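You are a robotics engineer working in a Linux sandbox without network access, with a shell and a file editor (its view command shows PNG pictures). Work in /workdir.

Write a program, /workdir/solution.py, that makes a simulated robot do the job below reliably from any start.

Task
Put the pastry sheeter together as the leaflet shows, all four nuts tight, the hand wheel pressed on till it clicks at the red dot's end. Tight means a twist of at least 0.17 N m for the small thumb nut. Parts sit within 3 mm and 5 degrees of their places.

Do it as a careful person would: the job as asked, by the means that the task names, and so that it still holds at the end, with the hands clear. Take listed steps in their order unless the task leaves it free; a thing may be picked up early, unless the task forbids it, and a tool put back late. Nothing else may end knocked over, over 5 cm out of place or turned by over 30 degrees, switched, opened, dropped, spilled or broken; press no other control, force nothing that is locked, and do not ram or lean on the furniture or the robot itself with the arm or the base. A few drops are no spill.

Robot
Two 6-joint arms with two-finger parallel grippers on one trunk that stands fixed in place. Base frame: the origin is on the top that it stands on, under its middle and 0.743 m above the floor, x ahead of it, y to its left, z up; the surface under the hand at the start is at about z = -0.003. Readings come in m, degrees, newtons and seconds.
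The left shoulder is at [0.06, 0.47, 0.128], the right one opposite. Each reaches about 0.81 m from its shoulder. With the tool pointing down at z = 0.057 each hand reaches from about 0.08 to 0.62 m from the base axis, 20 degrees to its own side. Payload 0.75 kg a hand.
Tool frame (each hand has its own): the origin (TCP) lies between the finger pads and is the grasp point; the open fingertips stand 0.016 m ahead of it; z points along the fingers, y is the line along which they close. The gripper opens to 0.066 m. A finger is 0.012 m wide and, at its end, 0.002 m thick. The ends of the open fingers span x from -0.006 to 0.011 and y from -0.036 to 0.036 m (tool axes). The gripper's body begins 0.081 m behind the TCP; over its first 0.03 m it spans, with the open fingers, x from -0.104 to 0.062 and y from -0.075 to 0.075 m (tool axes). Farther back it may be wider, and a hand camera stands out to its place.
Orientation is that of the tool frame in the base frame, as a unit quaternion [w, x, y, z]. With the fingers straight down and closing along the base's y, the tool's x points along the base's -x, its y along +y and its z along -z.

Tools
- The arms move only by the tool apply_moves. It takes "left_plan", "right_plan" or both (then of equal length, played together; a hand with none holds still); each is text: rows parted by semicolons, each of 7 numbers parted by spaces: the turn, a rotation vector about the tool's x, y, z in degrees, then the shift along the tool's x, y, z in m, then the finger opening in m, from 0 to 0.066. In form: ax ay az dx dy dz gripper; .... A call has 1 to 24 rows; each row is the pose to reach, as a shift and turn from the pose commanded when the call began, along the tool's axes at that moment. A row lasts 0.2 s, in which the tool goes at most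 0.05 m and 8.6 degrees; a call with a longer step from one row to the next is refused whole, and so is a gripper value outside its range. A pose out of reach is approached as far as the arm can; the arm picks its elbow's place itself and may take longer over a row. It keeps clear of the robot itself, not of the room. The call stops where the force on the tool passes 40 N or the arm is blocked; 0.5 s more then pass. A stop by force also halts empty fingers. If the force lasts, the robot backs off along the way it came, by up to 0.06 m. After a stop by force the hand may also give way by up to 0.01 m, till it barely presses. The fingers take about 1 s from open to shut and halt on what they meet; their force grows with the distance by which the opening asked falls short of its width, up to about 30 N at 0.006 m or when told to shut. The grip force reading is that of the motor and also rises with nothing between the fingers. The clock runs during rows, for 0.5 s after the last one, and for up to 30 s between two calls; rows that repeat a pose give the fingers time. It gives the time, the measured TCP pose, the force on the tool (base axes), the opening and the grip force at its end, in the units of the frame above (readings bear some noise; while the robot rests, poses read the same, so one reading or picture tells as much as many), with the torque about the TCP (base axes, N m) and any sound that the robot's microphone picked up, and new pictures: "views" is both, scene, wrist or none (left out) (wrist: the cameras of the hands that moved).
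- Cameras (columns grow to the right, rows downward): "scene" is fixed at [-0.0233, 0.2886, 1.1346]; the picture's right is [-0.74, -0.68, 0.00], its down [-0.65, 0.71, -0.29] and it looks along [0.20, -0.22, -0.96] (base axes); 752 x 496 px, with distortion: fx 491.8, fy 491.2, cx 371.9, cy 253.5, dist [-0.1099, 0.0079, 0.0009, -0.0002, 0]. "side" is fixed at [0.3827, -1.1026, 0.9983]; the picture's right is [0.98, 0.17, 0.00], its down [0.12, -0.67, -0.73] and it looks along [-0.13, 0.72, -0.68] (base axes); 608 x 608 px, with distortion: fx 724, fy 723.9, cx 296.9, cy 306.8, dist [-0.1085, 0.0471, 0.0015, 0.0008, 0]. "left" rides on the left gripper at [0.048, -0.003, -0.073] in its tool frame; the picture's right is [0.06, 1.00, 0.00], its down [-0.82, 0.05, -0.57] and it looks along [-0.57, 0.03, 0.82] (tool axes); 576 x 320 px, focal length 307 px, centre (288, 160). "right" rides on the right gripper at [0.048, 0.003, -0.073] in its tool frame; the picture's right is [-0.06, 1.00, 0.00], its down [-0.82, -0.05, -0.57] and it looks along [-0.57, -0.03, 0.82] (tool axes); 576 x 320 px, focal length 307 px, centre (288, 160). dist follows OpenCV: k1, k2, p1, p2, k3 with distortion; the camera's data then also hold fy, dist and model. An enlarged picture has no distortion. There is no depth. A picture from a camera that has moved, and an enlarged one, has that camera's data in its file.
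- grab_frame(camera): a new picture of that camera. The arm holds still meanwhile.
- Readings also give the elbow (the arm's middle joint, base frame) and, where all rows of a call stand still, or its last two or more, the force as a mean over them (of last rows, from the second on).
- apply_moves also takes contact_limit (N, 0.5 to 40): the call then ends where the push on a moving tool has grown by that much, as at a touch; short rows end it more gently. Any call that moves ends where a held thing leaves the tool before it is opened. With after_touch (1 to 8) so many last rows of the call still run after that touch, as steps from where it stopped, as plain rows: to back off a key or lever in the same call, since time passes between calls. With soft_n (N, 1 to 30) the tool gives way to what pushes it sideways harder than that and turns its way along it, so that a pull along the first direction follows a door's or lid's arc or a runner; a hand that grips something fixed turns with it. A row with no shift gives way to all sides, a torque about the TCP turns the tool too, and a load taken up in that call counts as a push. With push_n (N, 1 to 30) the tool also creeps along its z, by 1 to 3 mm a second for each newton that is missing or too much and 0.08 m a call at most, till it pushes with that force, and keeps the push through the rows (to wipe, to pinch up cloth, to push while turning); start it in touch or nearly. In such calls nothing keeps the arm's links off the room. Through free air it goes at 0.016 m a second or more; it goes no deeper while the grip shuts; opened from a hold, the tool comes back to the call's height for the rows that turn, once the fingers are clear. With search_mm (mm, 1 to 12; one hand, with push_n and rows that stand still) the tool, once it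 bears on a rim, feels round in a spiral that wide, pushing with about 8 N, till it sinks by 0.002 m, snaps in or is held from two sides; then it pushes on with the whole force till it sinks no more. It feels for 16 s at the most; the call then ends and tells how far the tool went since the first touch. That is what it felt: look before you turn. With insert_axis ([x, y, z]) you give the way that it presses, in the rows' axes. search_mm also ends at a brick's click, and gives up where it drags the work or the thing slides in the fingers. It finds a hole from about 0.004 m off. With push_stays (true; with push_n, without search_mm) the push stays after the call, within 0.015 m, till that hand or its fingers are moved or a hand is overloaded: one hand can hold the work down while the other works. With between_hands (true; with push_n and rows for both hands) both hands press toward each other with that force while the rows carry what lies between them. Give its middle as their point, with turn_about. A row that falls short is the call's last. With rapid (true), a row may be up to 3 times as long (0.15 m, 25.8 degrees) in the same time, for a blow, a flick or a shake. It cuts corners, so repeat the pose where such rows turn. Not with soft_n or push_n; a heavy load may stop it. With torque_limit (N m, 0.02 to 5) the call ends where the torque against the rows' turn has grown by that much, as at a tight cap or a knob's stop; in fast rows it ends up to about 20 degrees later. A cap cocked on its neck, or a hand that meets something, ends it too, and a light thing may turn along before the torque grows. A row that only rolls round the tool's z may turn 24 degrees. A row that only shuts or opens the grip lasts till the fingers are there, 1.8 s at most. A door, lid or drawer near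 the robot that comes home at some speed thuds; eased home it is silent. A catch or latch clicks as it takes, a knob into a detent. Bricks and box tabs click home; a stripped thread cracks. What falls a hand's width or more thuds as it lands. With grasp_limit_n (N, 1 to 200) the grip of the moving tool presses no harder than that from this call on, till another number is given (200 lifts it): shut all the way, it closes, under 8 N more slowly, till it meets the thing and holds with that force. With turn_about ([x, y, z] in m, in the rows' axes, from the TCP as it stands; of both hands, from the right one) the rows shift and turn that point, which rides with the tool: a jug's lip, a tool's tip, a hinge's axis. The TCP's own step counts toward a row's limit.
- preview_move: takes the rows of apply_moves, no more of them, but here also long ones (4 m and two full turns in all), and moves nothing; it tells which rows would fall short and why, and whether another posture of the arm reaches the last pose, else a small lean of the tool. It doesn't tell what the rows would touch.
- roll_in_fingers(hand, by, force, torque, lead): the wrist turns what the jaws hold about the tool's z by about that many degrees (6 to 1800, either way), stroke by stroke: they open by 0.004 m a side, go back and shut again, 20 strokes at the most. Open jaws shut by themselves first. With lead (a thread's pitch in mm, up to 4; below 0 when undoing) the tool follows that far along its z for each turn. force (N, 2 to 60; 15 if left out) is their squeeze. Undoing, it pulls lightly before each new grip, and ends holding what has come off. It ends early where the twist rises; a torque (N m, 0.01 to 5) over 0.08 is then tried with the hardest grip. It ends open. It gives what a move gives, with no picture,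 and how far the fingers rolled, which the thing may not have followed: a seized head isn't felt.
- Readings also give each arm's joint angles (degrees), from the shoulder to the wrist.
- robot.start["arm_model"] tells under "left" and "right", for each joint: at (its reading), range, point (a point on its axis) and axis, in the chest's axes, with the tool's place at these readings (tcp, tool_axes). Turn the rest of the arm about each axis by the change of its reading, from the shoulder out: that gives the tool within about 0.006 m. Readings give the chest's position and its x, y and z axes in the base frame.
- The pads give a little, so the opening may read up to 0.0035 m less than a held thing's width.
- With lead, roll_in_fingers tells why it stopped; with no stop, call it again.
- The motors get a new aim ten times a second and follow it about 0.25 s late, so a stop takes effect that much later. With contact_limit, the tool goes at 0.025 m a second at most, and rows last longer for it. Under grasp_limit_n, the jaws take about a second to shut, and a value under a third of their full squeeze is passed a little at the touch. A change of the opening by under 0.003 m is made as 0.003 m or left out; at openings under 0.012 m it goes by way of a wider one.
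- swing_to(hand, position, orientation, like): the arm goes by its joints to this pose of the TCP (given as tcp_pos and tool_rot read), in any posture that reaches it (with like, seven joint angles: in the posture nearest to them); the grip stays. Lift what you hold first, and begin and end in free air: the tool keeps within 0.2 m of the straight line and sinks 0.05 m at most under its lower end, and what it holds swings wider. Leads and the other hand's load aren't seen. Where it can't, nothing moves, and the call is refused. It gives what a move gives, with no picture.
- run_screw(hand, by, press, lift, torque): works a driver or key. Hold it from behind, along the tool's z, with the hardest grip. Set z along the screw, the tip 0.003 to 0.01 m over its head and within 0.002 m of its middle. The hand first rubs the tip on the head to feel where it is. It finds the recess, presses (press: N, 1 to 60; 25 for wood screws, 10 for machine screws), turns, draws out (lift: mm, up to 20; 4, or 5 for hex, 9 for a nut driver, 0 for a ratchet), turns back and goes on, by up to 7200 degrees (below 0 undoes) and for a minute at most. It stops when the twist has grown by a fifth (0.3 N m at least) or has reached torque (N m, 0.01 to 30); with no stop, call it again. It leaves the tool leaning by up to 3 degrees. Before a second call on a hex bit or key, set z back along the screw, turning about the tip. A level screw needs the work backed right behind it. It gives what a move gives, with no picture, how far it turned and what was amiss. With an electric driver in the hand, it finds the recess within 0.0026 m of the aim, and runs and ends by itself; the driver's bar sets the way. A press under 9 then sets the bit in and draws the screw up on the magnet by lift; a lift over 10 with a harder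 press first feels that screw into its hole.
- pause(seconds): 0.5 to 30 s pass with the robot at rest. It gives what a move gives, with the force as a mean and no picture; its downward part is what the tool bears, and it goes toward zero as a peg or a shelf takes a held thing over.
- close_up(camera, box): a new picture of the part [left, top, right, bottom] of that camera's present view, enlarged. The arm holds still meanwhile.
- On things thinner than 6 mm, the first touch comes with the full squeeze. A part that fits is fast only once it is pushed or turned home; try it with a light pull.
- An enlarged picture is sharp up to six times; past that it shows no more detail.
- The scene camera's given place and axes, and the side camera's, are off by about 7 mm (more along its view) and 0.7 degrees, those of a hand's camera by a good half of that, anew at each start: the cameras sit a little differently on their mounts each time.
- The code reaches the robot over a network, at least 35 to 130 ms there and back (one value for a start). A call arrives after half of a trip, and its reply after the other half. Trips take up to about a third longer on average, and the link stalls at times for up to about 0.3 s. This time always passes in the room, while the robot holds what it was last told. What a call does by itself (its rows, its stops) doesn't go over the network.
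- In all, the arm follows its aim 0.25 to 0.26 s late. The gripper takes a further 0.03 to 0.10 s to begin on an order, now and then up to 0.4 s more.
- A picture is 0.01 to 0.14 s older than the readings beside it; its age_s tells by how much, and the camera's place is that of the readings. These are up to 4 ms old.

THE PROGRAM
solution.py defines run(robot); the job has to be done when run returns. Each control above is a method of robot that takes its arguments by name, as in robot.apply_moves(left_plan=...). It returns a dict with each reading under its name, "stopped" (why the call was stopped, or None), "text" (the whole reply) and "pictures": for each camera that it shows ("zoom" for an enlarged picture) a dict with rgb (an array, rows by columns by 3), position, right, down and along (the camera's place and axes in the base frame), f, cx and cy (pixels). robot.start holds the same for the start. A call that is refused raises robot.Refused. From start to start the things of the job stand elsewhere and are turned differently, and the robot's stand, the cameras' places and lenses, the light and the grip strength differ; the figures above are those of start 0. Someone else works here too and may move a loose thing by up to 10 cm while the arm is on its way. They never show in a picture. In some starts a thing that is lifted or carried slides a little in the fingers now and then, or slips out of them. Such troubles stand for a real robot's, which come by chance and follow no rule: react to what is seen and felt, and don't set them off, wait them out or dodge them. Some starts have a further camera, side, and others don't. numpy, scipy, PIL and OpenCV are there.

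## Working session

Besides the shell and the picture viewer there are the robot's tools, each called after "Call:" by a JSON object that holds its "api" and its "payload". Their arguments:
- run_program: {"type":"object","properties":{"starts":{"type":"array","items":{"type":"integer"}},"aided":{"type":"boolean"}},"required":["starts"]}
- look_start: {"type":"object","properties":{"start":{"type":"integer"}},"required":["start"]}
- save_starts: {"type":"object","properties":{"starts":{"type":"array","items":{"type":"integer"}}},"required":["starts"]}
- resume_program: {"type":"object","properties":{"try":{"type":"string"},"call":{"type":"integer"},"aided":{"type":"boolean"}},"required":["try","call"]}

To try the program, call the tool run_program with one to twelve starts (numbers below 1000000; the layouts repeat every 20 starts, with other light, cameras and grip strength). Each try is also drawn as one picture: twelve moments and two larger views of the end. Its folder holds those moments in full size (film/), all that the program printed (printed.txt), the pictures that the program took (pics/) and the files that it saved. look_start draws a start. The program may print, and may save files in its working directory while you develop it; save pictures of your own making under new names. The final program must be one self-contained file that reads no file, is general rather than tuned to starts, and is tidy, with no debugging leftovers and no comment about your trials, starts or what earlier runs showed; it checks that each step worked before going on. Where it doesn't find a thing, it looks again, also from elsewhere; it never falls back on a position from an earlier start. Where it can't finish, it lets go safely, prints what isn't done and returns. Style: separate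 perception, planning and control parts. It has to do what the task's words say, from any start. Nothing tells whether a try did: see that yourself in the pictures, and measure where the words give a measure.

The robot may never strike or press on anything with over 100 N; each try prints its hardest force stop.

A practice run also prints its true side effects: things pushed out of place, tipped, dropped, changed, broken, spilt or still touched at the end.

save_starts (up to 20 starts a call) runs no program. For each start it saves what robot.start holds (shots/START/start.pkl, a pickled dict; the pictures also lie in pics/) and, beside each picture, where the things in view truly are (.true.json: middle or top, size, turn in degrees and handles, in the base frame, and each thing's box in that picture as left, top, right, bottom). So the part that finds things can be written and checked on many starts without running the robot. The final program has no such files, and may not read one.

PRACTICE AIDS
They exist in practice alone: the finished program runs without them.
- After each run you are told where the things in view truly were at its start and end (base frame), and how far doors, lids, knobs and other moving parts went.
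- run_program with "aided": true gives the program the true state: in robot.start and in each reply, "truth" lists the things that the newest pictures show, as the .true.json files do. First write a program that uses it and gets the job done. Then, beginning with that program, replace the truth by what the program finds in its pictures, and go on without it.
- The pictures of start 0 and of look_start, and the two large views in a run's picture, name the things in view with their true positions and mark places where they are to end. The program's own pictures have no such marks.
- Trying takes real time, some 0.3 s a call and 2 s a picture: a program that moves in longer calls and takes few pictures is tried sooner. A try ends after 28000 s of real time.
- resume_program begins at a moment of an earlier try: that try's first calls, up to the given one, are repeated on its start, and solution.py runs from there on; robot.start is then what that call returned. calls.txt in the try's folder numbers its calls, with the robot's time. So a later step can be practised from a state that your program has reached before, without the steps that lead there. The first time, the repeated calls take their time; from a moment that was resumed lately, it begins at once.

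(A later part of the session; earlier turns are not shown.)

```bash
cd /workdir && sed -n 1,400p src/i_hand.py
```

```text
UNITS = np.array([DEG] * 3 + [MM] * 3)
STUD_TIP, PITCH = 6.2, 1.0      # how far a nut travels in all and in a turn, mm
TIGHTENING = (0.34, 0.28, 0.24, 0.21, 0.19, 0.18, 0.175)    # N m; the fingers slip at about the second


class Handler:
    """One arm at work on parts, steered by its camera."""

    def __init__(self, arm, other, eyes):
        self.arm, self.hand, self.other, self.eyes, self.world = arm, arm.hand, other, eyes, eyes.world
        self.frame = None       # by this arm's reckoning
        self.twin = SAME        # how the held part is to be turned against its seat
        self.rebound = None     # where to go back to after pressing
        self.failures = 0       # with the present hold
        self.hold_doubt = self.hold_score = self.watch = self.way = None

    def room(self):
        return Room(self.world, more=self.other.bodies())

    def hold(self):
        """The hold to plan from: the intended one, unless the load has slipped."""
        arm = self.arm
        far, degrees = gap(arm.hold, inverse(arm.grip.tool))
        if far < 2.5 * MM and degrees < 5:
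            return Hold(self.hand, arm.grip)
        aside, _, out = moved(arm.hold @ arm.grip.tool, FINGERTIP) - FINGERTIP
        is_firm = out < 4 * MM and abs(aside) < 0.3 * arm.held.shape.radius
        return Hold(self.hand, replace(arm.grip, tool=inverse(arm.hold), seats=arm.grip.seats and is_firm))

    def get_clear(self):
        """Raises the hand till it and its load stand free."""
        arm, room = self.arm, Room(self.world)
        if self.rebound is not None:
            arm.move(self.rebound, pace=0.004, touching=True)
            self.rebound = None
        for far in np.arange(0, 0.16, 0.01):
            tool = raised(self.hand, arm.tool, far)
            if room.clearance(tool, WIDEST, arm.load) > 8 * MM:
                break
        if far:
            arm.move(tool, pace=0.006, touching=True)
        if not arm.held and arm.opening < WIDEST:
            arm.set_fingers(WIDEST)

    def grasp(self, step, sight, short_of):
        """Closes in on a thing by sight, and shuts the fingers on it."""
        arm, thing, grip = self.arm, step.thing, step.grip
        self.rebound, seen = arm.tool, sight(None)
        for back, plays in ((0.035, (2, 2)), (0.012, (2.5, 2.5)), (0, (1.2, 1.6, 2, 2.5, 3, 3.5))):
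            for play in plays:
                arm.move(short_of(seen @ grip.tool, back), pace=0.006)
                seen = sight(seen)
                if gap(arm.tool, short_of(seen @ grip.tool, back))[0] < play * MM:
                    break
        if gap(arm.tool, seen @ grip.tool)[0] > 3.5 * MM:
            raise Setback(f"the hand does not get to the {thing.kind}")
        hold = grip.squared(inverse(arm.tool) @ seen)
        arm.set_fingers(0.0)
        if not max(grip.width - 4 * MM, 0.3 * MM) < arm.width < grip.width + 1.2 * MM:
            arm.set_fingers(step.opening)
            raise Setback(f"the fingers did not close on the {thing.kind} as they should")
        self.world.forget(thing)
        arm.held, arm.grip, arm.hold = thing, grip, hold
        self.frame, self.rebound, self.failures = self.world.frame.where, None, 0

    def pick_up(self, step):
        arm, thing = self.arm, step.thing
        thing.where = step.where
        arm.set_fingers(step.opening)
        arm.travel(self.room(), backed_off(self.hand, thing.where @ step.grip.tool, 0.04))
        self.grasp(step, functools.partial(self.eyes.sight, arm, thing), functools.partial(backed_off, self.hand))
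        low = arm.tool
        arm.move(raised(self.hand, low, 0.03), pace=0.008)
        self.check_hold()
        if self.hold_score < 0.22:
            arm.move(low, pace=0.004, touching=True)
            arm.let_go(step.opening - step.grip.width)
            raise Setback(f"what the fingers held was not the {thing.kind} as it was seen")

    def offer(self, step):
        self.arm.travel(self.room(), step.where @ inverse(self.arm.hold))
        self.check_hold()
        step.thing.where = self.arm.tool @ self.arm.hold

    def take_over(self, step):
        arm, giver, thing = self.arm, self.other, step.thing
        arm.set_fingers(step.opening)
        room = Room(self.world, more=giver.bodies(berth=5 * MM) + [(thing.shape, thing.where, 3 * MM)])
        arm.travel(room, drawn_back(thing.where @ step.grip.tool, 0.04))
        self.grasp(step, functools.partial(self.eyes.sight_offered, arm, giver), drawn_back)
        giver.let_go(8 * MM)
        giver.move(drawn_back(giver.tool, 0.04), pace=0.008)
        self.check_hold()

    def own_view(self):
        """The load as this hand's camera sees it, in the tool's axes."""
        arm = self.arm
        picture, frame = self.eyes.whole(self.hand, arm.mount), inverse(arm.tool) @ self.frame
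        return View(picture, arm.held.shape,
                    fingers_in(picture, arm) + [(shape, frame @ T, 0.5 * MM) for shape, T in self.world.assembly()])

    def slipped(self):
        """What is known of the hold if the load may have slid or swivelled, and how much wider to search."""
        pads = inverse(self.arm.hold) @ shift(0.5 * FINGERTIP)
        return (Belief(self.arm.grip.squared(self.arm.hold), carried(pads, spread((1.2, 5, 1.2), (2, 0.6, 2)))),
                carried(pads, spread((0, 5, 0), (2, 0, 3))))

    def check_hold(self):
        view = self.own_view()
        belief = view.refine(*self.slipped())
        self.arm.hold, self.hold_doubt, self.hold_score = belief.where, belief.doubt, belief.score
        return view.picture

    def set_down(self, step):
        arm, spot = self.arm, step.where
        arm.travel(self.room(), raised(self.hand, spot @ inverse(arm.hold), 0.025))
        self.check_hold()
        arm.settle(shift(5 * MM * EZ) @ spot @ inverse(arm.hold))
        arm.move(shift(-2 * MM * EZ) @ spot @ inverse(arm.hold), pace=0.002, touching=True)
        step.thing.where, step.thing.propped = levelled(arm.tool @ arm.hold, spot), False
        arm.let_go(step.opening - step.grip.width)
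        self.world.loose.append(step.thing)
        arm.move(backed_off(self.hand, arm.tool, 0.04))

    def post_watch(self, way, play):
        """Brings the other hand to where it sees the held part well at these poses in the frame."""
        arm, world = self.arm, self.world
        picture = self.check_hold()
        scenes = [(self.frame @ T @ self.twin, arm.bodies(self.tool_for(T), 0.03)) for T in way]
        known = self.hold_doubt + spread(0.2, 0.4) + self.frame_doubt(picture, way[-1] @ self.twin)
        tool = lookout(Room(world, margin=0.01), self.other, picture, arm.held.shape, scenes, UNITS * play, known)
        if tool is None:
            raise Setback("the other hand finds no place to watch from")
        self.other.travel(Room(world, more=arm.bodies()), tool)
        self.watch = Watch(self.eyes, self.other)

    def frame_doubt(self, picture, where):
        """What this hand's view of the frame leaves open of the load's pose, once that is here in the frame."""
        arm = self.arm
        view = picture.taken_from(where @ inverse(arm.hold) @ arm.mount)
        drawing = Drawing(view, self.world.assembly(), SAME, fingers_in(view, arm) + [(arm.held.shape, where, 0.0)])
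        prior = carried(where, spread(0.8, 3))
        return carried(inverse(where), np.linalg.inv(drawing.firmness(SAME) + np.linalg.inv(prior)))

    def in_the_way(self):
        return [(hand_at(self.arm.width), inverse(self.frame) @ self.arm.tool, 1.5 * MM)]

    def measure(self, millimetres=1.2):
        """Where the held part is in the frame, by both hands' cameras.

        Either it sits in the fingers as before, or it has slipped as one of the cameras
        suggests; the account that suits both pictures best is taken."""
        arm, own = self.arm, self.own_view()
        frame = self.eyes.sight_frame(arm, [own.picture.taken_from(arm.tool @ arm.mount)], self.frame, millimetres)
        tool = inverse(frame.where) @ arm.tool
        side = self.watch.look(arm.held, tool @ arm.hold, [(hand_at(arm.width), tool, 1.5 * MM)])
        watched = functools.partial(side.refine, origin=tool, unsure=spread(0.1, 0.15) + carried(
            inverse(tool @ arm.hold), 2 * frame.covariance))
        stayed = watched(Belief(arm.hold, self.hold_doubt + spread(0.15, 0.08)), spread(1, 1.5))
        stayed.score += own.refine(Belief(stayed.where, spread(0.1, 0.1))).score + 0.06
        best = max(stayed, watched(own.refine(*self.slipped())), key=lambda belief: belief.score)
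        led = watched(*self.slipped())
        if led.score > 0.3 and max(np.divide(gap(led.where, best.where), (1 * MM, 2))) > 1:
            checked = own.refine(Belief(led.where, 2 * led.doubt + spread(0.3, 0.3)))
            best = max(best, watched(checked), key=lambda belief: belief.score)
        arm.hold, self.hold_doubt, self.hold_score = best.where, best.doubt, best.score / 2
        where = tool @ arm.hold @ from_step(best.rest)
        self.frame = arm.tool @ arm.hold @ inverse(where)
        return where

    def tool_for(self, goal):
        return self.frame @ goal @ self.twin @ inverse(self.arm.hold)

    def bring(self, goal, pace=0.005, **options):
        """Moves the held part to a pose in the frame; gives by how much it is off."""
        self.arm.move(self.tool_for(goal), pace=pace, **options)
        return to_step(inverse(goal) @ self.measure() @ inverse(self.twin)) / UNITS

    def steer(self, goal, play, **options):
        for index in range(3):
            if (np.abs(self.bring(goal, **options)) < np.multiply(play, 1 + 0.3 * index)).all():
                return

    def back_out(self):
        """Takes the held part out by the way that it came; gives the setback."""
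        self.arm.move(*map(self.tool_for, self.way[::-1]), pace=0.004, touching=True)
        return Setback(f"the {self.arm.held.kind} does not go into its place")

    def lower(self, top, end):
        """Lowers the held part; gives by how much it is off in the end.

        Where a corner catches on a rim, the part is eased off and aimed a little the other way."""
        def lowered(depth, pace):
            aside = np.clip(-np.mean(misses, 0), -1.5, 1.5) * (MM, MM, 0)
            return self.bring(between(top, end, depth / length) @ shift(aside), pace, touching=True)

        length, levers = gap(top, end)[0] / MM, np.ptp(self.arm.held.shape.points, axis=0)[[1, 0]] / (2 * MM)
        depth, misses = 0.0, [np.zeros(3)]
        for _ in range(24):
            aim = min(depth + (15 if depth > 6 else 7), length)
            error = lowered(aim, 0.003)
            if (np.abs(error[:5]) > (12, 7, 7, 6, 6)).any():
                break
            reached = aim - error[5]
            if reached > length - 2 or (aim == length and reached > max(12, length - 6)):
                return error
            reached -= np.abs(error[:2]) @ levers * DEG
            if reached > min(aim - 4, max(depth + 3, 8)):
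                depth, misses = reached, misses if reached < 6 else misses[:1]
            else:
                depth, misses = reached - 3, misses + [error[3:]]
                lowered(depth, 0.005)
        raise self.back_out()

    def line_up(self, step, further=()):
        """Brings the held part to just clear of its seat; gives that pose."""
        part = PARTS[step.thing.kind]
        self.frame, self.twin = self.world.frame.where, step.twin
        self.way = [step.where @ self.world.kit.sized(T) for T in part.way]
        self.arm.travel(self.room(), self.tool_for(self.way[0]))
        self.post_watch(self.way + [step.where @ T for T in (part.short_by(step.drop), *further)], part.play)
        self.measure(2.5)
        for goal in self.way[:-1]:
            self.steer(goal, np.multiply(part.play, 1.5) + 1)
        self.steer(self.way[-1], part.play)
        if self.hold_score < 0.4 and len(self.world.mishaps) < 3:
            raise Askew(f"the {step.thing.kind} sits askew in the fingers")
        return self.way[-1]

    def leave(self, where):
        """Lets go of the part, which now sits here in the frame."""
        self.arm.held.where = where
        self.world.seated.append(self.arm.held)
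        self.arm.let_go(5 * MM)

    def drop_in(self, step):
        arm, thing, seat = self.arm, step.thing, step.where @ step.twin
        top, end = self.line_up(step), step.where @ PARTS[thing.kind].short_by(step.drop)
        if np.abs(self.lower(top, end)[3:5]).max() > 1 and not step.drop:
            self.steer(end, (30, 30, 2, 0.9, 0.9, 30), pace=0.002, touching=True)
        self.leave(seat)
        arm.move(raised(self.hand, arm.tool, gap(top, end)[0] + 0.02), pace=0.01)
        arm.set_fingers(WIDEST)
        return (self.watch.examine(thing, seat_beliefs(seat, step.drop), self.in_the_way())
                and self.world.kit.is_home(thing, step.where))

    def perch(self, seat):
        """Sets the nut on the tip of its stud with a little turn; gives its pose there."""
        tip = seat @ self.world.kit.sized(at(0, 0, STUD_TIP))
        for attempt in range(5):
            self.arm.move(self.tool_for(tip), pace=0.002, touching=True)
            error = self.bring(tip @ at(0, 0, -1.5, -25), 0.002, touching=True) - (0, 0, 0, 0, 0, 1.5)
            if (np.abs(error) < (4, 4, 180, 1.4, 1.4, 1 + 0.15 * attempt)).all():
                return tip
            if self.bring(tip @ at(0, 0, 7), 0.002, touching=True)[5] < -4.5:
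                return tip      # the thread holds it already
            self.steer(self.way[-1], PARTS["nut"].play)
        raise self.back_out()

    def stroke(self, nut, span):
        return [self.tool_for(nut.where @ at(0, 0, -0.5, yaw)) for yaw in np.linspace(0, -span, int(span / 6.7) + 2)]

    def nearest(self, tools):
        return int(np.argmin([gap(self.arm.tool, T)[1] for T in tools]))

    def regrip(self, nut, span, look):
        """Turns the open fingers back round a nut, and shuts them on it."""
        arm, tools = self.arm, self.stroke(nut, span)
        arm.move(*tools[self.nearest(tools)::-1])
        for attempt in range(4):
            if look or attempt:
                self.frame = self.eyes.sight_frame(arm, [self.eyes.hand_picture(arm)], self.frame, 1.2).where
            arm.settle(self.stroke(nut, span)[0], 1.8 * MM, 2)
            arm.set_fingers(0.0)
            if arm.width > arm.grip.width - 4 * MM:
                return
            arm.set_fingers(wider(arm.grip.width, 9 * MM))
        self.world.forget(nut)
        raise Setback("the nut is no longer on its stud")

    def twist(self, nut, span, torque):
        """One stroke on a nut; tells whether the twist rose to this torque."""
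        arm, tools = self.arm, self.stroke(nut, span)
        stopped = arm.move(*tools[self.nearest(tools[:-1]) + 1:], touching=True, torque_limit=torque)
        arm.set_fingers(wider(arm.grip.width, 9 * MM))
        return "torque" in (stopped or "")

    def nut_height(self, nut, seat):
        """Looks how far a nut still has to go, in mm."""
        self.watch.examine(nut, [Belief(nut.where, spread(0.5, (0.4, 0.4, 1.8)))], self.in_the_way())
        height = max(0, (nut.where - seat)[2, 3] / MM)
        nut.where = seat @ at(0, 0, height)
        return height

    def run_down(self, nut, seat, span):
        """Turns a nut stroke by stroke; tells whether it has come down on its seat."""
        stalls = 0
        for count in range(int(2.2 * 360 * STUD_TIP / PITCH / span)):
            stalls = stalls + 1 if self.twist(nut, span, 0.14) else 0
            nut.where = nut.where @ at(0, 0, -0.9 * PITCH * span / 360 * (not stalls))
            look = stalls or count % int(600 / span) == 0
            is_down = look and self.nut_height(nut, seat) < min(1.2 * stalls, 3)
            self.regrip(nut, span, look)
            if is_down:
                return True
        return False

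    def tighten(self, nut, span):
        for torque in TIGHTENING:
            if self.twist(nut, min(span, 60), torque):
                return True
            self.regrip(nut, span, False)
        return False

    def screw_on(self, step):
        arm, nut, seat, span = self.arm, step.thing, step.where, step.span
        self.line_up(step, [turn(EZ, -span / 2), turn(EZ, -span)])
        nut.where, arm.held = self.perch(seat), None
        self.world.seated.append(nut)
        if self.run_down(nut, seat, span):
            nut.where = seat
            nut.fast = self.tighten(nut, span)
        arm.set_fingers(wider(arm.grip.width, 9 * MM))
        arm.move(backed_off(self.hand, arm.tool, 0.04))
        return nut.fast

    def click_on(self, seat):
        """Presses the wheel home. It is held off its middle, so the push slants toward the bore lest it jam."""
        arm, first = self.arm, self.tool_for(seat)
        for newtons in (26, 32, 36):
            if arm.clicks or gap(self.tool_for(seat), first)[1] > 9:
                return
            self.steer(seat @ at(1, 0, 0), (30, 1.5, 1.5, 2, 1.2, 1.2), pace=0.002, touching=True)
            aside = unit(moved(inverse(self.frame @ seat) @ arm.tool, 0.6 * FINGERTIP) * (0, 1, 1))
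            arm.press(-self.frame[:3, 0], -newtons * self.frame[:3, :3] @ (EX + 0.65 * aside), 15 * MM)
            self.measure(2.5)

    def enter(self, top, seat):
        """Starts the wheel on its shaft with a light push; tells whether that has worked."""
        inward = -self.frame[:3, 0]
        for newtons in (5, 7, 9):
            self.arm.move(self.tool_for(seat @ at(7, 0, 0)), pace=0.002, touching=True)
            self.arm.press(inward, newtons * inward, 4 * MM)
            if (inverse(seat) @ self.measure(2.5))[0, 3] < 9.5 * MM * self.world.kit.scale:
                return True
            self.steer(top, PARTS["wheel"].play)
        return False

    def slide_on(self, step):
        arm, wheel = self.arm, step.thing
        arm.clicks = 0
        if self.enter(self.line_up(step), step.where):
            hold = arm.hold
            self.click_on(step.where)
            arm.hold = hold
        if not arm.clicks:
            raise self.back_out()
        wheel.fast, tool = True, self.tool_for(step.where)
        self.leave(step.where @ step.twin)
        arm.move(tool, backed_off(self.hand, tool, 0.05), pace=0.006)
        return True

    def press_down(self, point, newtons, give):
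        """Presses with shut fingers on a point of the assembly, which may give so far."""
        arm, self.frame = self.arm, self.world.frame.where
        tool = pressing_pose(self.room(), self.hand, moved(self.frame, point))[1]
        if tool is None:
            raise Setback("the hand does not get to where it should press")
        tool = inverse(self.frame) @ tool
        arm.set_fingers(0.0)
        arm.travel(self.room(), raised(self.hand, self.frame @ tool, 0.015))
        for millimetres in (2.5, 1.2):
            self.frame = self.eyes.sight_frame(arm, [self.eyes.hand_picture(arm)], self.frame, millimetres).where
            arm.settle(self.frame @ tool, 1.5 * MM)
        self.rebound, arm.clicks = shift(0.01 * EZ) @ arm.tool, 0
        arm.move(shift(-6 * MM * EZ) @ arm.tool, pace=0.002, touching=True)
        arm.press(-EZ, -newtons * EZ, give + 3 * MM)

    def seat(self, step):
        """Puts the held part into its seat; tells whether it is plainly home."""
        return {"nut": self.screw_on, "wheel": self.slide_on}.get(step.thing.kind, self.drop_in)(step)
```

```bash
cd /workdir && cat src/k_job.py && cat src/c_qarm.py
```

```text
# =============================================================================
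# The job
# =============================================================================

MOST_STRIKING_FIRST = ("white roller", "board", "pan", "guard", "wheel", "blue block", "nut", "brass bearing",
                       "black bearing", "bar", "steel roller")


def parking_pose(hand):
    return shift((0.22, -0.455 * MIRROR[hand], 0.25)) @ turn(EY, 180)


class Job:
    def __init__(self, robot):
        self.robot, self.world = robot, World()
        self.arms = {hand: Arm(robot, hand) for hand in HANDS}
        self.eyes = Eyes(robot, self.world, self.arms)
        self.handlers = {hand: Handler(arm, self.arms[OTHER[hand]], self.eyes) for hand, arm in self.arms.items()}

    def park(self, arm, room=None):
        if gap(arm.tool, parking_pose(arm.hand))[0] > 0.05:
            arm.travel(room or Room(self.world, more=self.arms[OTHER[arm.hand]].bodies()), parking_pose(arm.hand))

    def calibrate(self):
        """Looks at the frame from several postures of each arm."""
        world, eyes = self.world, self.eyes
        for arm in self.arms.values():
            wide = eyes.hand_picture(arm)
            tips = [moved(arm.tool, corners[corners[:, 2] > 0]) for corners in fingertips(round(arm.width / MM)).corners]
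            arm.mount = true_mount([eyes.close_to(arm, wide, tip, 50) for tip in tips], arm.mount, arm.width)
        for hand in sorted(HANDS, key=lambda hand: MIRROR[hand] * self.arms[hand].tool[1, 3]):
            self.arms[hand].swing(parking_pose(hand))
        overview = eyes.find_frame()
        calibration = Calibration(world.kit, world.frame.where, overview)
        room = Room(world, margin=0.025)
        room.level += 0.08
        target = moved(world.frame.where, world.frame.shape.middle)
        for arm in self.arms.values():
            postures = [joints_for(arm.hand, T) for distance in (0.32, 0.24)
                        for T in viewpoints(room, arm.hand, arm.mount, target, [distance])]
            for joints in spread_out(postures, 7):
                arm.travel(room, forward(arm.hand, joints))
                calibration.add(arm, eyes.whole(arm.hand, SAME))
            self.park(arm, room)
        calibration.finish(world, self.arms)
        for name in eyes.corrections:
            eyes.true_up(name, eyes.overview(name))

    def get_ready(self):
        self.calibrate()
        search, leaflet = self.overview(), self.world.leaflet
        if leaflet:
            leaflet.where, leaflet.doubt = search.grounded(self.eyes.corrections["scene"] @ leaflet.where, SAME), 6.0
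            self.world.outward[0] = leaflet.where[:3, 0]
            self.world.extent[0] = leaflet.where[:3, 0] @ leaflet.where[:3, 3] + 0.195
        for kind in filter(self.world.missing, MOST_STRIKING_FIRST):
            self.take_stock(search, kind, False, [])
        self.look_for(MOST_STRIKING_FIRST)

    def aloft(self):
        """The room for a hand that keeps above whatever may lie on the table."""
        room = Room(self.world, margin=0.005)
        room.level += 0.06
        return room

    def use(self, hand):
        for other in self.arms.values():
            if other.hand != hand:
                self.park(other)
        return self.arms[hand]

    def look_at(self, point, distances, count=2):
        """Brings a hand's camera to bear on a point, from another side each time."""
        room = self.aloft()
        options = [(posture_cost(hand, T) + 5 * room.share_hidden(point, moved(T, arm.mount[:3, 3])), hand, T)
                   for hand, arm in self.arms.items() if not arm.held
                   for T in itertools.islice(viewpoints(room, hand, arm.mount, point, distances), 25)]
        used = []
        for _ in range(count if options else 0):
            _, hand, tool = min(options, key=lambda option: option[0] + sum(
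                np.divide(gap(self.arms[option[1]].tool, option[2]), (1, 200)))
                + sum(max(0, 3 - gap(T, option[2])[1] / 20) for T in used))
            used.append(tool)
            with contextlib.suppress(Setback):
                self.use(hand).travel(room, tool)
                yield self.arms[hand]

    def inspect(self, things):
        """Takes a closer look at what was seen from afar; gives what is truly there."""
        distances = 0.2 + 0.6 * things[0].shape.radius + np.array([0, 0.06])
        arms = self.look_at(np.mean([thing.middle for thing in things], 0), distances, 3)
        return self.eyes.identify(arms, things) if things[1:] else self.eyes.recognise(arms, things[0])

    def overview(self, name="scene"):
        for arm in self.arms.values():
            self.park(arm)
        return self.eyes.overview(name)

    def take_stock(self, search, kind, any_face, tried):
        """Finds the parts of this kind that are not accounted for."""
        world = self.world
        for shape, where, _ in world.bodies():
            search.rule_out(shape, where)
        for things in itertools.islice(self.eyes.candidates(search, kind, any_face, tried), world.missing(kind) + 2):
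            for thing in self.inspect(things):
                world.add(thing)
            if not world.missing(kind):
                return

    def searches(self, kinds):
        """Views of the table in which lost parts may be, the likeliest first."""
        world = self.world
        last = [np.r_[world.last_seen[kind][:2], world.level] for kind in kinds if kind in world.last_seen]
        near = (self.eyes.survey(arm, point) for point in last for arm in self.look_at(point, (0.26, 0.32), 3))
        yield from itertools.islice(near, 1)
        search = self.overview()
        search.rule_out(world.frame.shape, world.frame.where)
        if world.leaflet:
            search.rule_out(world.leaflet.shape, world.leaflet.where)
        for thing in [thing for thing in world.loose + world.stands if self.eyes.is_gone(search, thing)]:
            world.forget(thing)
        yield search
        yield from near
        if "side" in self.eyes.corrections:
            yield self.overview("side")
        grid = [np.array((x, y, world.level)) for x in (0.02, 0.28, 0.52) for y in (-0.46, -0.23, 0, 0.23, 0.46)
                if x > 0.1 or abs(y) < 0.3]
        for point in sorted(grid, key=lambda point: sum(2 * np.linalg.norm(point - place) for place in last)
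                            - search.share_hidden(point)):
            for arm in self.look_at(point, (0.28, 0.34), 1):
                yield self.eyes.survey(arm, point)

    def look_for(self, kinds):
        """Searches till these kinds are all there; whatever else is missing is noted on the way."""
        searches, tried = self.searches(kinds), {kind: list(self.world.doubted) for kind in PARTS}
        while any(map(self.world.missing, kinds)) and (search := next(searches, None)):
            for kind in filter(self.world.missing, MOST_STRIKING_FIRST):
                self.take_stock(search, kind, True, tried[kind])

    def frame_guesses(self):
        world, last = self.world, self.world.frame.where
        yield last
        lie = pose(last[:3, :3], (0, 0, last[2, 3] - world.level))
        for name in self.eyes.corrections:
            for fit in self.overview(name).find(world.assembly(), spun([turn(EZ, -60) @ lie], 3, 120))[:2]:
                yield levelled(fit.where, last)

    def find_frame_again(self):
        """Tries one guess after another till two views of a hand's camera bear it out."""
        eyes, frame, last = self.eyes, self.world.frame, self.world.frame.where
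        for frame.where in self.frame_guesses():
            ayes = 0
            for arm in self.look_at(frame.middle, (0.3, 0.36), 3):
                fit = eyes.sight_frame(arm, [eyes.hand_picture(arm)], frame.where, 2.5 if ayes else 6)
                if fit.score > FRAME_SEEN:
                    frame.where, ayes = levelled(fit.where, frame.where), ayes + 1
                if ayes > 1:
                    self.world.frame_is_sure = True
                    return
        frame.where = last
        raise Setback("the frame is nowhere to be seen")

    def holder(self):
        return next((handler for handler in self.handlers.values() if handler.arm.held), None)

    def plan(self, kind, seat):
        world = self.world
        if not world.frame_is_sure:
            self.find_frame_again()
        if holder := self.holder():
            thing, hold = holder.arm.held, holder.hold()
            return next_step(world, [(thing, hold)], seat) or parking_step(world, thing, hold)
        self.look_for([kind])
        return next_step(world, [(thing, thing.where) for thing in world.loose if thing.kind == kind], seat)

    def carry_out(self, step):
        handler, partner = self.handlers[step.hand], self.handlers[OTHER[step.hand]]
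        self.use(partner.hand if step.action == "take over" else step.hand)
        if step.action == "pick up":
            handler.pick_up(step)
        elif step.action == "set down":
            handler.set_down(step)
        elif step.action == "take over":
            partner.offer(step)
            handler.take_over(step)
        elif not handler.seat(step) and step.thing.kind != "nut":
            self.press_home(step.thing, step.where @ step.twin)

    def get_clear(self):
        for handler in self.handlers.values():
            with contextlib.suppress(Setback):
                handler.get_clear()

    def put_down(self):
        """Lays whatever is held on the table, where it is to be looked at afresh."""
        with contextlib.suppress(Setback):
            if (holder := self.holder()) and (step := parking_step(self.world, holder.arm.held, holder.hold())):
                self.carry_out(step)
                self.world.forget(step.thing)
                self.world.last_seen[step.thing.kind] = step.thing.middle

    def recover(self, step, setback):
        """Takes note of a step that has failed, and gets the hands clear."""
        world = self.world
        if step:
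            world.mishaps.append(step.tool(world))
            world.last_seen[step.thing.kind] = self.arms[step.hand].tool[:3, 3]
        if isinstance(setback, Knock) or (step and step.action == "seat"):
            world.frame_is_sure = False
        self.get_clear()
        if holder := self.holder():
            holder.failures += 1
            if holder.failures > 3 or isinstance(setback, Askew):
                self.put_down()

    def press_down(self, point, newtons, give):
        """Presses on the assembly with the hand that stands better for it."""
        room, place = Room(self.world), moved(self.world.frame.where, point)
        arm = self.use(min(HANDS, key=lambda hand: pressing_pose(room, hand, place)[0]))
        with contextlib.suppress(Setback):
            self.handlers[arm.hand].press_down(point, newtons, give)
        self.get_clear()

    def look_in_frame(self, thing, seat):
        """Looks afresh where a part sits; gives by how much it is short of its seat."""
        world, part = self.world, PARTS[thing.kind]
        beliefs = seat_beliefs(seat, (part.drops[-1] + 10) * MM)
        for arm in self.look_at(moved(world.frame.where, thing.middle), (0.2, 0.26), 4):
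            try:
                if Watch(self.eyes, arm).examine(thing, beliefs, []):
                    return (thing.middle - moved(seat, thing.shape.middle)) @ part.outward
            except Setback:
                self.find_frame_again()
        world.forget(thing)
        raise Setback(f"the {thing.kind} is not in its place")

    def press_home(self, thing, seat):
        """Presses down a part that has stuck. If that does not help, it is to be taken out again."""
        world = self.world
        for newtons in (12, 20, None):
            short = self.look_in_frame(thing, seat)
            if world.kit.is_home(thing, seat):
                return
            if newtons:
                self.press_down(thing.top, newtons, short)
        where = world.frame.where @ thing.where
        if next_step(world, [(thing, where)], min(map(world.kit.sized, PARTS[thing.kind].seats),
                                                  key=lambda T: gap(T, seat)[0])):
            world.forget(thing)
            world.add(replace(thing, where=where))
            raise Setback(f"the {thing.kind} does not sit as it should")

    def fit(self, kind, seat):
        """Takes a part to its seat step by step, planning anew after each."""
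        world, fruitless, failed = self.world, 0, []
        world.mishaps, world.doubted = [], []
        for _ in range(40):
            step = None
            try:
                step = self.plan(kind, seat)
                if step:
                    self.carry_out(step)
            except Setback as setback:
                self.recover(step, setback)
                if step and step.action == "pick up":
                    failed.append(step.thing)
                    world.doubt([thing for thing in world.loose if failed.count(thing) > 2])
                continue
            if step and step.action == "seat":
                return
            if step is None:
                fruitless, unreachable = fruitless + 1, [thing for thing in world.loose if thing.kind == kind]
                if fruitless > 3:
                    break
                world.doubted *= bool(unreachable)
                world.doubt(unreachable)
        raise Setback(f"no {kind} could be brought to its place")

    def assemble(self):
        self.get_ready()
        for kind in PARTS:
            for seat in vacant_seats(self.world, kind):
                self.fit(kind, seat)

    def wind_up(self):
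        self.get_clear()
        self.put_down()
        for arm in self.arms.values():
            with contextlib.suppress(Setback):
                self.park(arm)

    def shortcomings(self):
        seated = self.world.seated
        left = {kind: len(part.seats) - sum(thing.kind == kind for thing in seated) for kind, part in PARTS.items()}
        return ([f"{count} x {kind} not fitted" for kind, count in left.items() if count]
                + [f"a {thing.kind} is not fast" for thing in seated if thing.kind in ("nut", "wheel") and not thing.fast]
                + [f"a {thing.kind} does not sit right" for thing in seated if not any(
                    self.world.kit.is_home(thing, self.world.kit.sized(seat)) for seat in PARTS[thing.kind].seats)])


def run(robot):
    job = Job(robot)
    try:
        job.assemble()
    except (Setback, robot.Refused) as trouble:
        print(f"Stopped early: {trouble}.")
    job.wind_up()
    undone = job.shortcomings()
    print(f"Not done: {'; '.join(undone)}." if undone else "The sheeter is put together.")


# =============================================================================
# The arms' kinematics; joint angles are in degrees
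# =============================================================================

SHOULDER = {"left": np.array([0.06, 0.47, 0.128]), "right": np.array([0.06, -0.47, 0.128])}
MIRROR = {"left": -1, "right": 1}
LINKS = np.array([(0, 0, 0), (0, 0, 0), (0.05955, 0, 0.3), (0, 0, 0.2), (0, 0, 0.1), (0, 0, 0.1998)])
UPPER_ARM, FOREARM, WRIST_TO_TOOL = np.linalg.norm(LINKS[2]), 0.3, LINKS[5, 2]
LOWEST = np.array([-175, -104, 2, -175, -105, -175])
HIGHEST = np.array([175, 70, 178, 175, 126, 175])
MASSES = [(0, (0, 0, 0)), (0.8, (0.02, 0, 0.2)), (0.32, (0, 0, 0.1)), (0.41, (0, 0, 0.05)),
          (0.12, (0, 0, 0.05)), (0.8, (0.01, 0, -0.1))]
SOFTNESS = np.array([0.7, 0.2, 0.25, 0.8, 1.2, 3])      # degrees for each N m
FINGERTIP = np.array([2.3, 0, 16]) * MM
GAZE = np.array([-0.55, 0, 0.835])      # of a hand's camera
FINGER_CORNERS = FINGERTIP + np.outer(SIDES, 5 * MM * EX)


def link_poses(hand, joints):
    poses, T = [], shift(SHOULDER[hand])
    for index, (link, angle) in enumerate(zip(LINKS, joints)):
        c, s = math.cos(angle * DEG), math.sin(angle * DEG)
        if index in (0, 3, 5):
            s *= MIRROR[hand]
            T = T @ pose(((c, -s, 0), (s, c, 0), (0, 0, 1)), link)
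        else:
            T = T @ pose(((c, 0, s), (0, 1, 0), (-s, 0, c)), link)
        poses.append(T)
    return poses


def forward(hand, joints):
    return link_poses(hand, joints)[-1]


def wrist_of(hand, tool):
    """Where the wrist lies from the shoulder."""
    return tool[..., :3, 3] - WRIST_TO_TOOL * tool[..., :3, 2] - SHOULDER[hand]


def joints_for(hand, tool):
    """The angles for a tool pose, or for many, with the elbow up; out of reach the arm is straight."""
    x, y, z = wrist_of(hand, tool).T
    far = np.sqrt(x * x + y * y + z * z)
    waist, lean = np.arctan2(y, x), np.arctan2(np.hypot(x, y), z)
    upper, fore = (np.arccos(np.clip((a * a + far * far - b * b) / (2 * a * far), -1, 1))
                   for a, b in ((UPPER_ARM, FOREARM), (FOREARM, UPPER_ARM)))
    shoulder, slope = lean - upper - math.atan2(LINKS[2, 0], LINKS[2, 2]), lean + fore
    cw, sw, cs, ss = np.cos(waist), np.sin(waist), np.cos(slope), np.sin(slope)
    ahead, left, up = tool.T[:3, :3].swapaxes(0, 1)
    out, side = cw * ahead + sw * left, cw * left - sw * ahead
    under, along, mirror = cs * out - ss * up, ss * out + cs * up, MIRROR[hand]
    return np.array([mirror * waist, shoulder, slope - shoulder, mirror * np.arctan2(side[2], under[2]),
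                     np.arccos(np.clip(along[2], -1, 1)), mirror * np.arctan2(along[1], -along[0])]).T / DEG


def joint_axes(hand, poses):
    return np.array([MIRROR[hand] * T[:3, 2] if index in (0, 3, 5) else T[:3, 1]
                     for index, T in enumerate(poses)])


def gravity_torques(hand, joints):
    poses = link_poses(hand, joints)
    masses = np.array([mass for mass, _ in MASSES])
    centres = np.array([moved(T, centre) for T, (_, centre) in zip(poses, MASSES)])
    levers = [masses[index:] @ (centres[index:] - T[:3, 3]) for index, T in enumerate(poses)]
    return (np.cross(levers, -9.81 * EZ) * joint_axes(hand, poses)).sum(1)


def yielding(hand, joints, force):
    """By how much the joints must be over-commanded for the tool to push with this force."""
    poses = link_poses(hand, joints)
    levers = poses[-1][:3, 3] - [T[:3, 3] for T in poses]
    return SOFTNESS * (np.cross(levers, force) * joint_axes(hand, poses)).sum(1)


@functools.lru_cache(maxsize=None)
def fixtures():
    """The camera mast, the feet of the arms and their plates, each with its pose and the berth to give it."""
    uprights = [cylinder((0, 0, 0), (0, 0, 30), 56, "black", pitch=8),
                box((-32, 32), (-30, 30), (0, 65), "black", pitch=8),
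                cylinder((0, 0, 20), (-190, 0, 700), 22, "black", pitch=8),
                cylinder((-190, -45, 700), (-190, 45, 700), 45, "black", pitch=20)]
    uprights += [cylinder((60, s * 470, 0), (60, s * 470, height), radius, "black", pitch=15)
                 for s in SIDES for height, radius in ((30, 105), (165, 74))]
    plates = [box((-160, 168), (s * 358, s * 582), (-15, 8), "black", pitch=20) for s in SIDES]
    return (Shape(uprights), SAME, 6 * MM), (Shape(plates), SAME, 2.5 * MM)


def arm_shape(hand, joints, radius=48):
    """The upper arm and the forearm, roughly."""
    places = [T[:3, 3] / MM for T in link_poses(hand, joints)]
    return Shape([cylinder(places[a], places[b] + 40 * unit(places[b] - places[a]), radius, "black", pitch=30)
                  for a, b in ((1, 2), (2, 4))])
```

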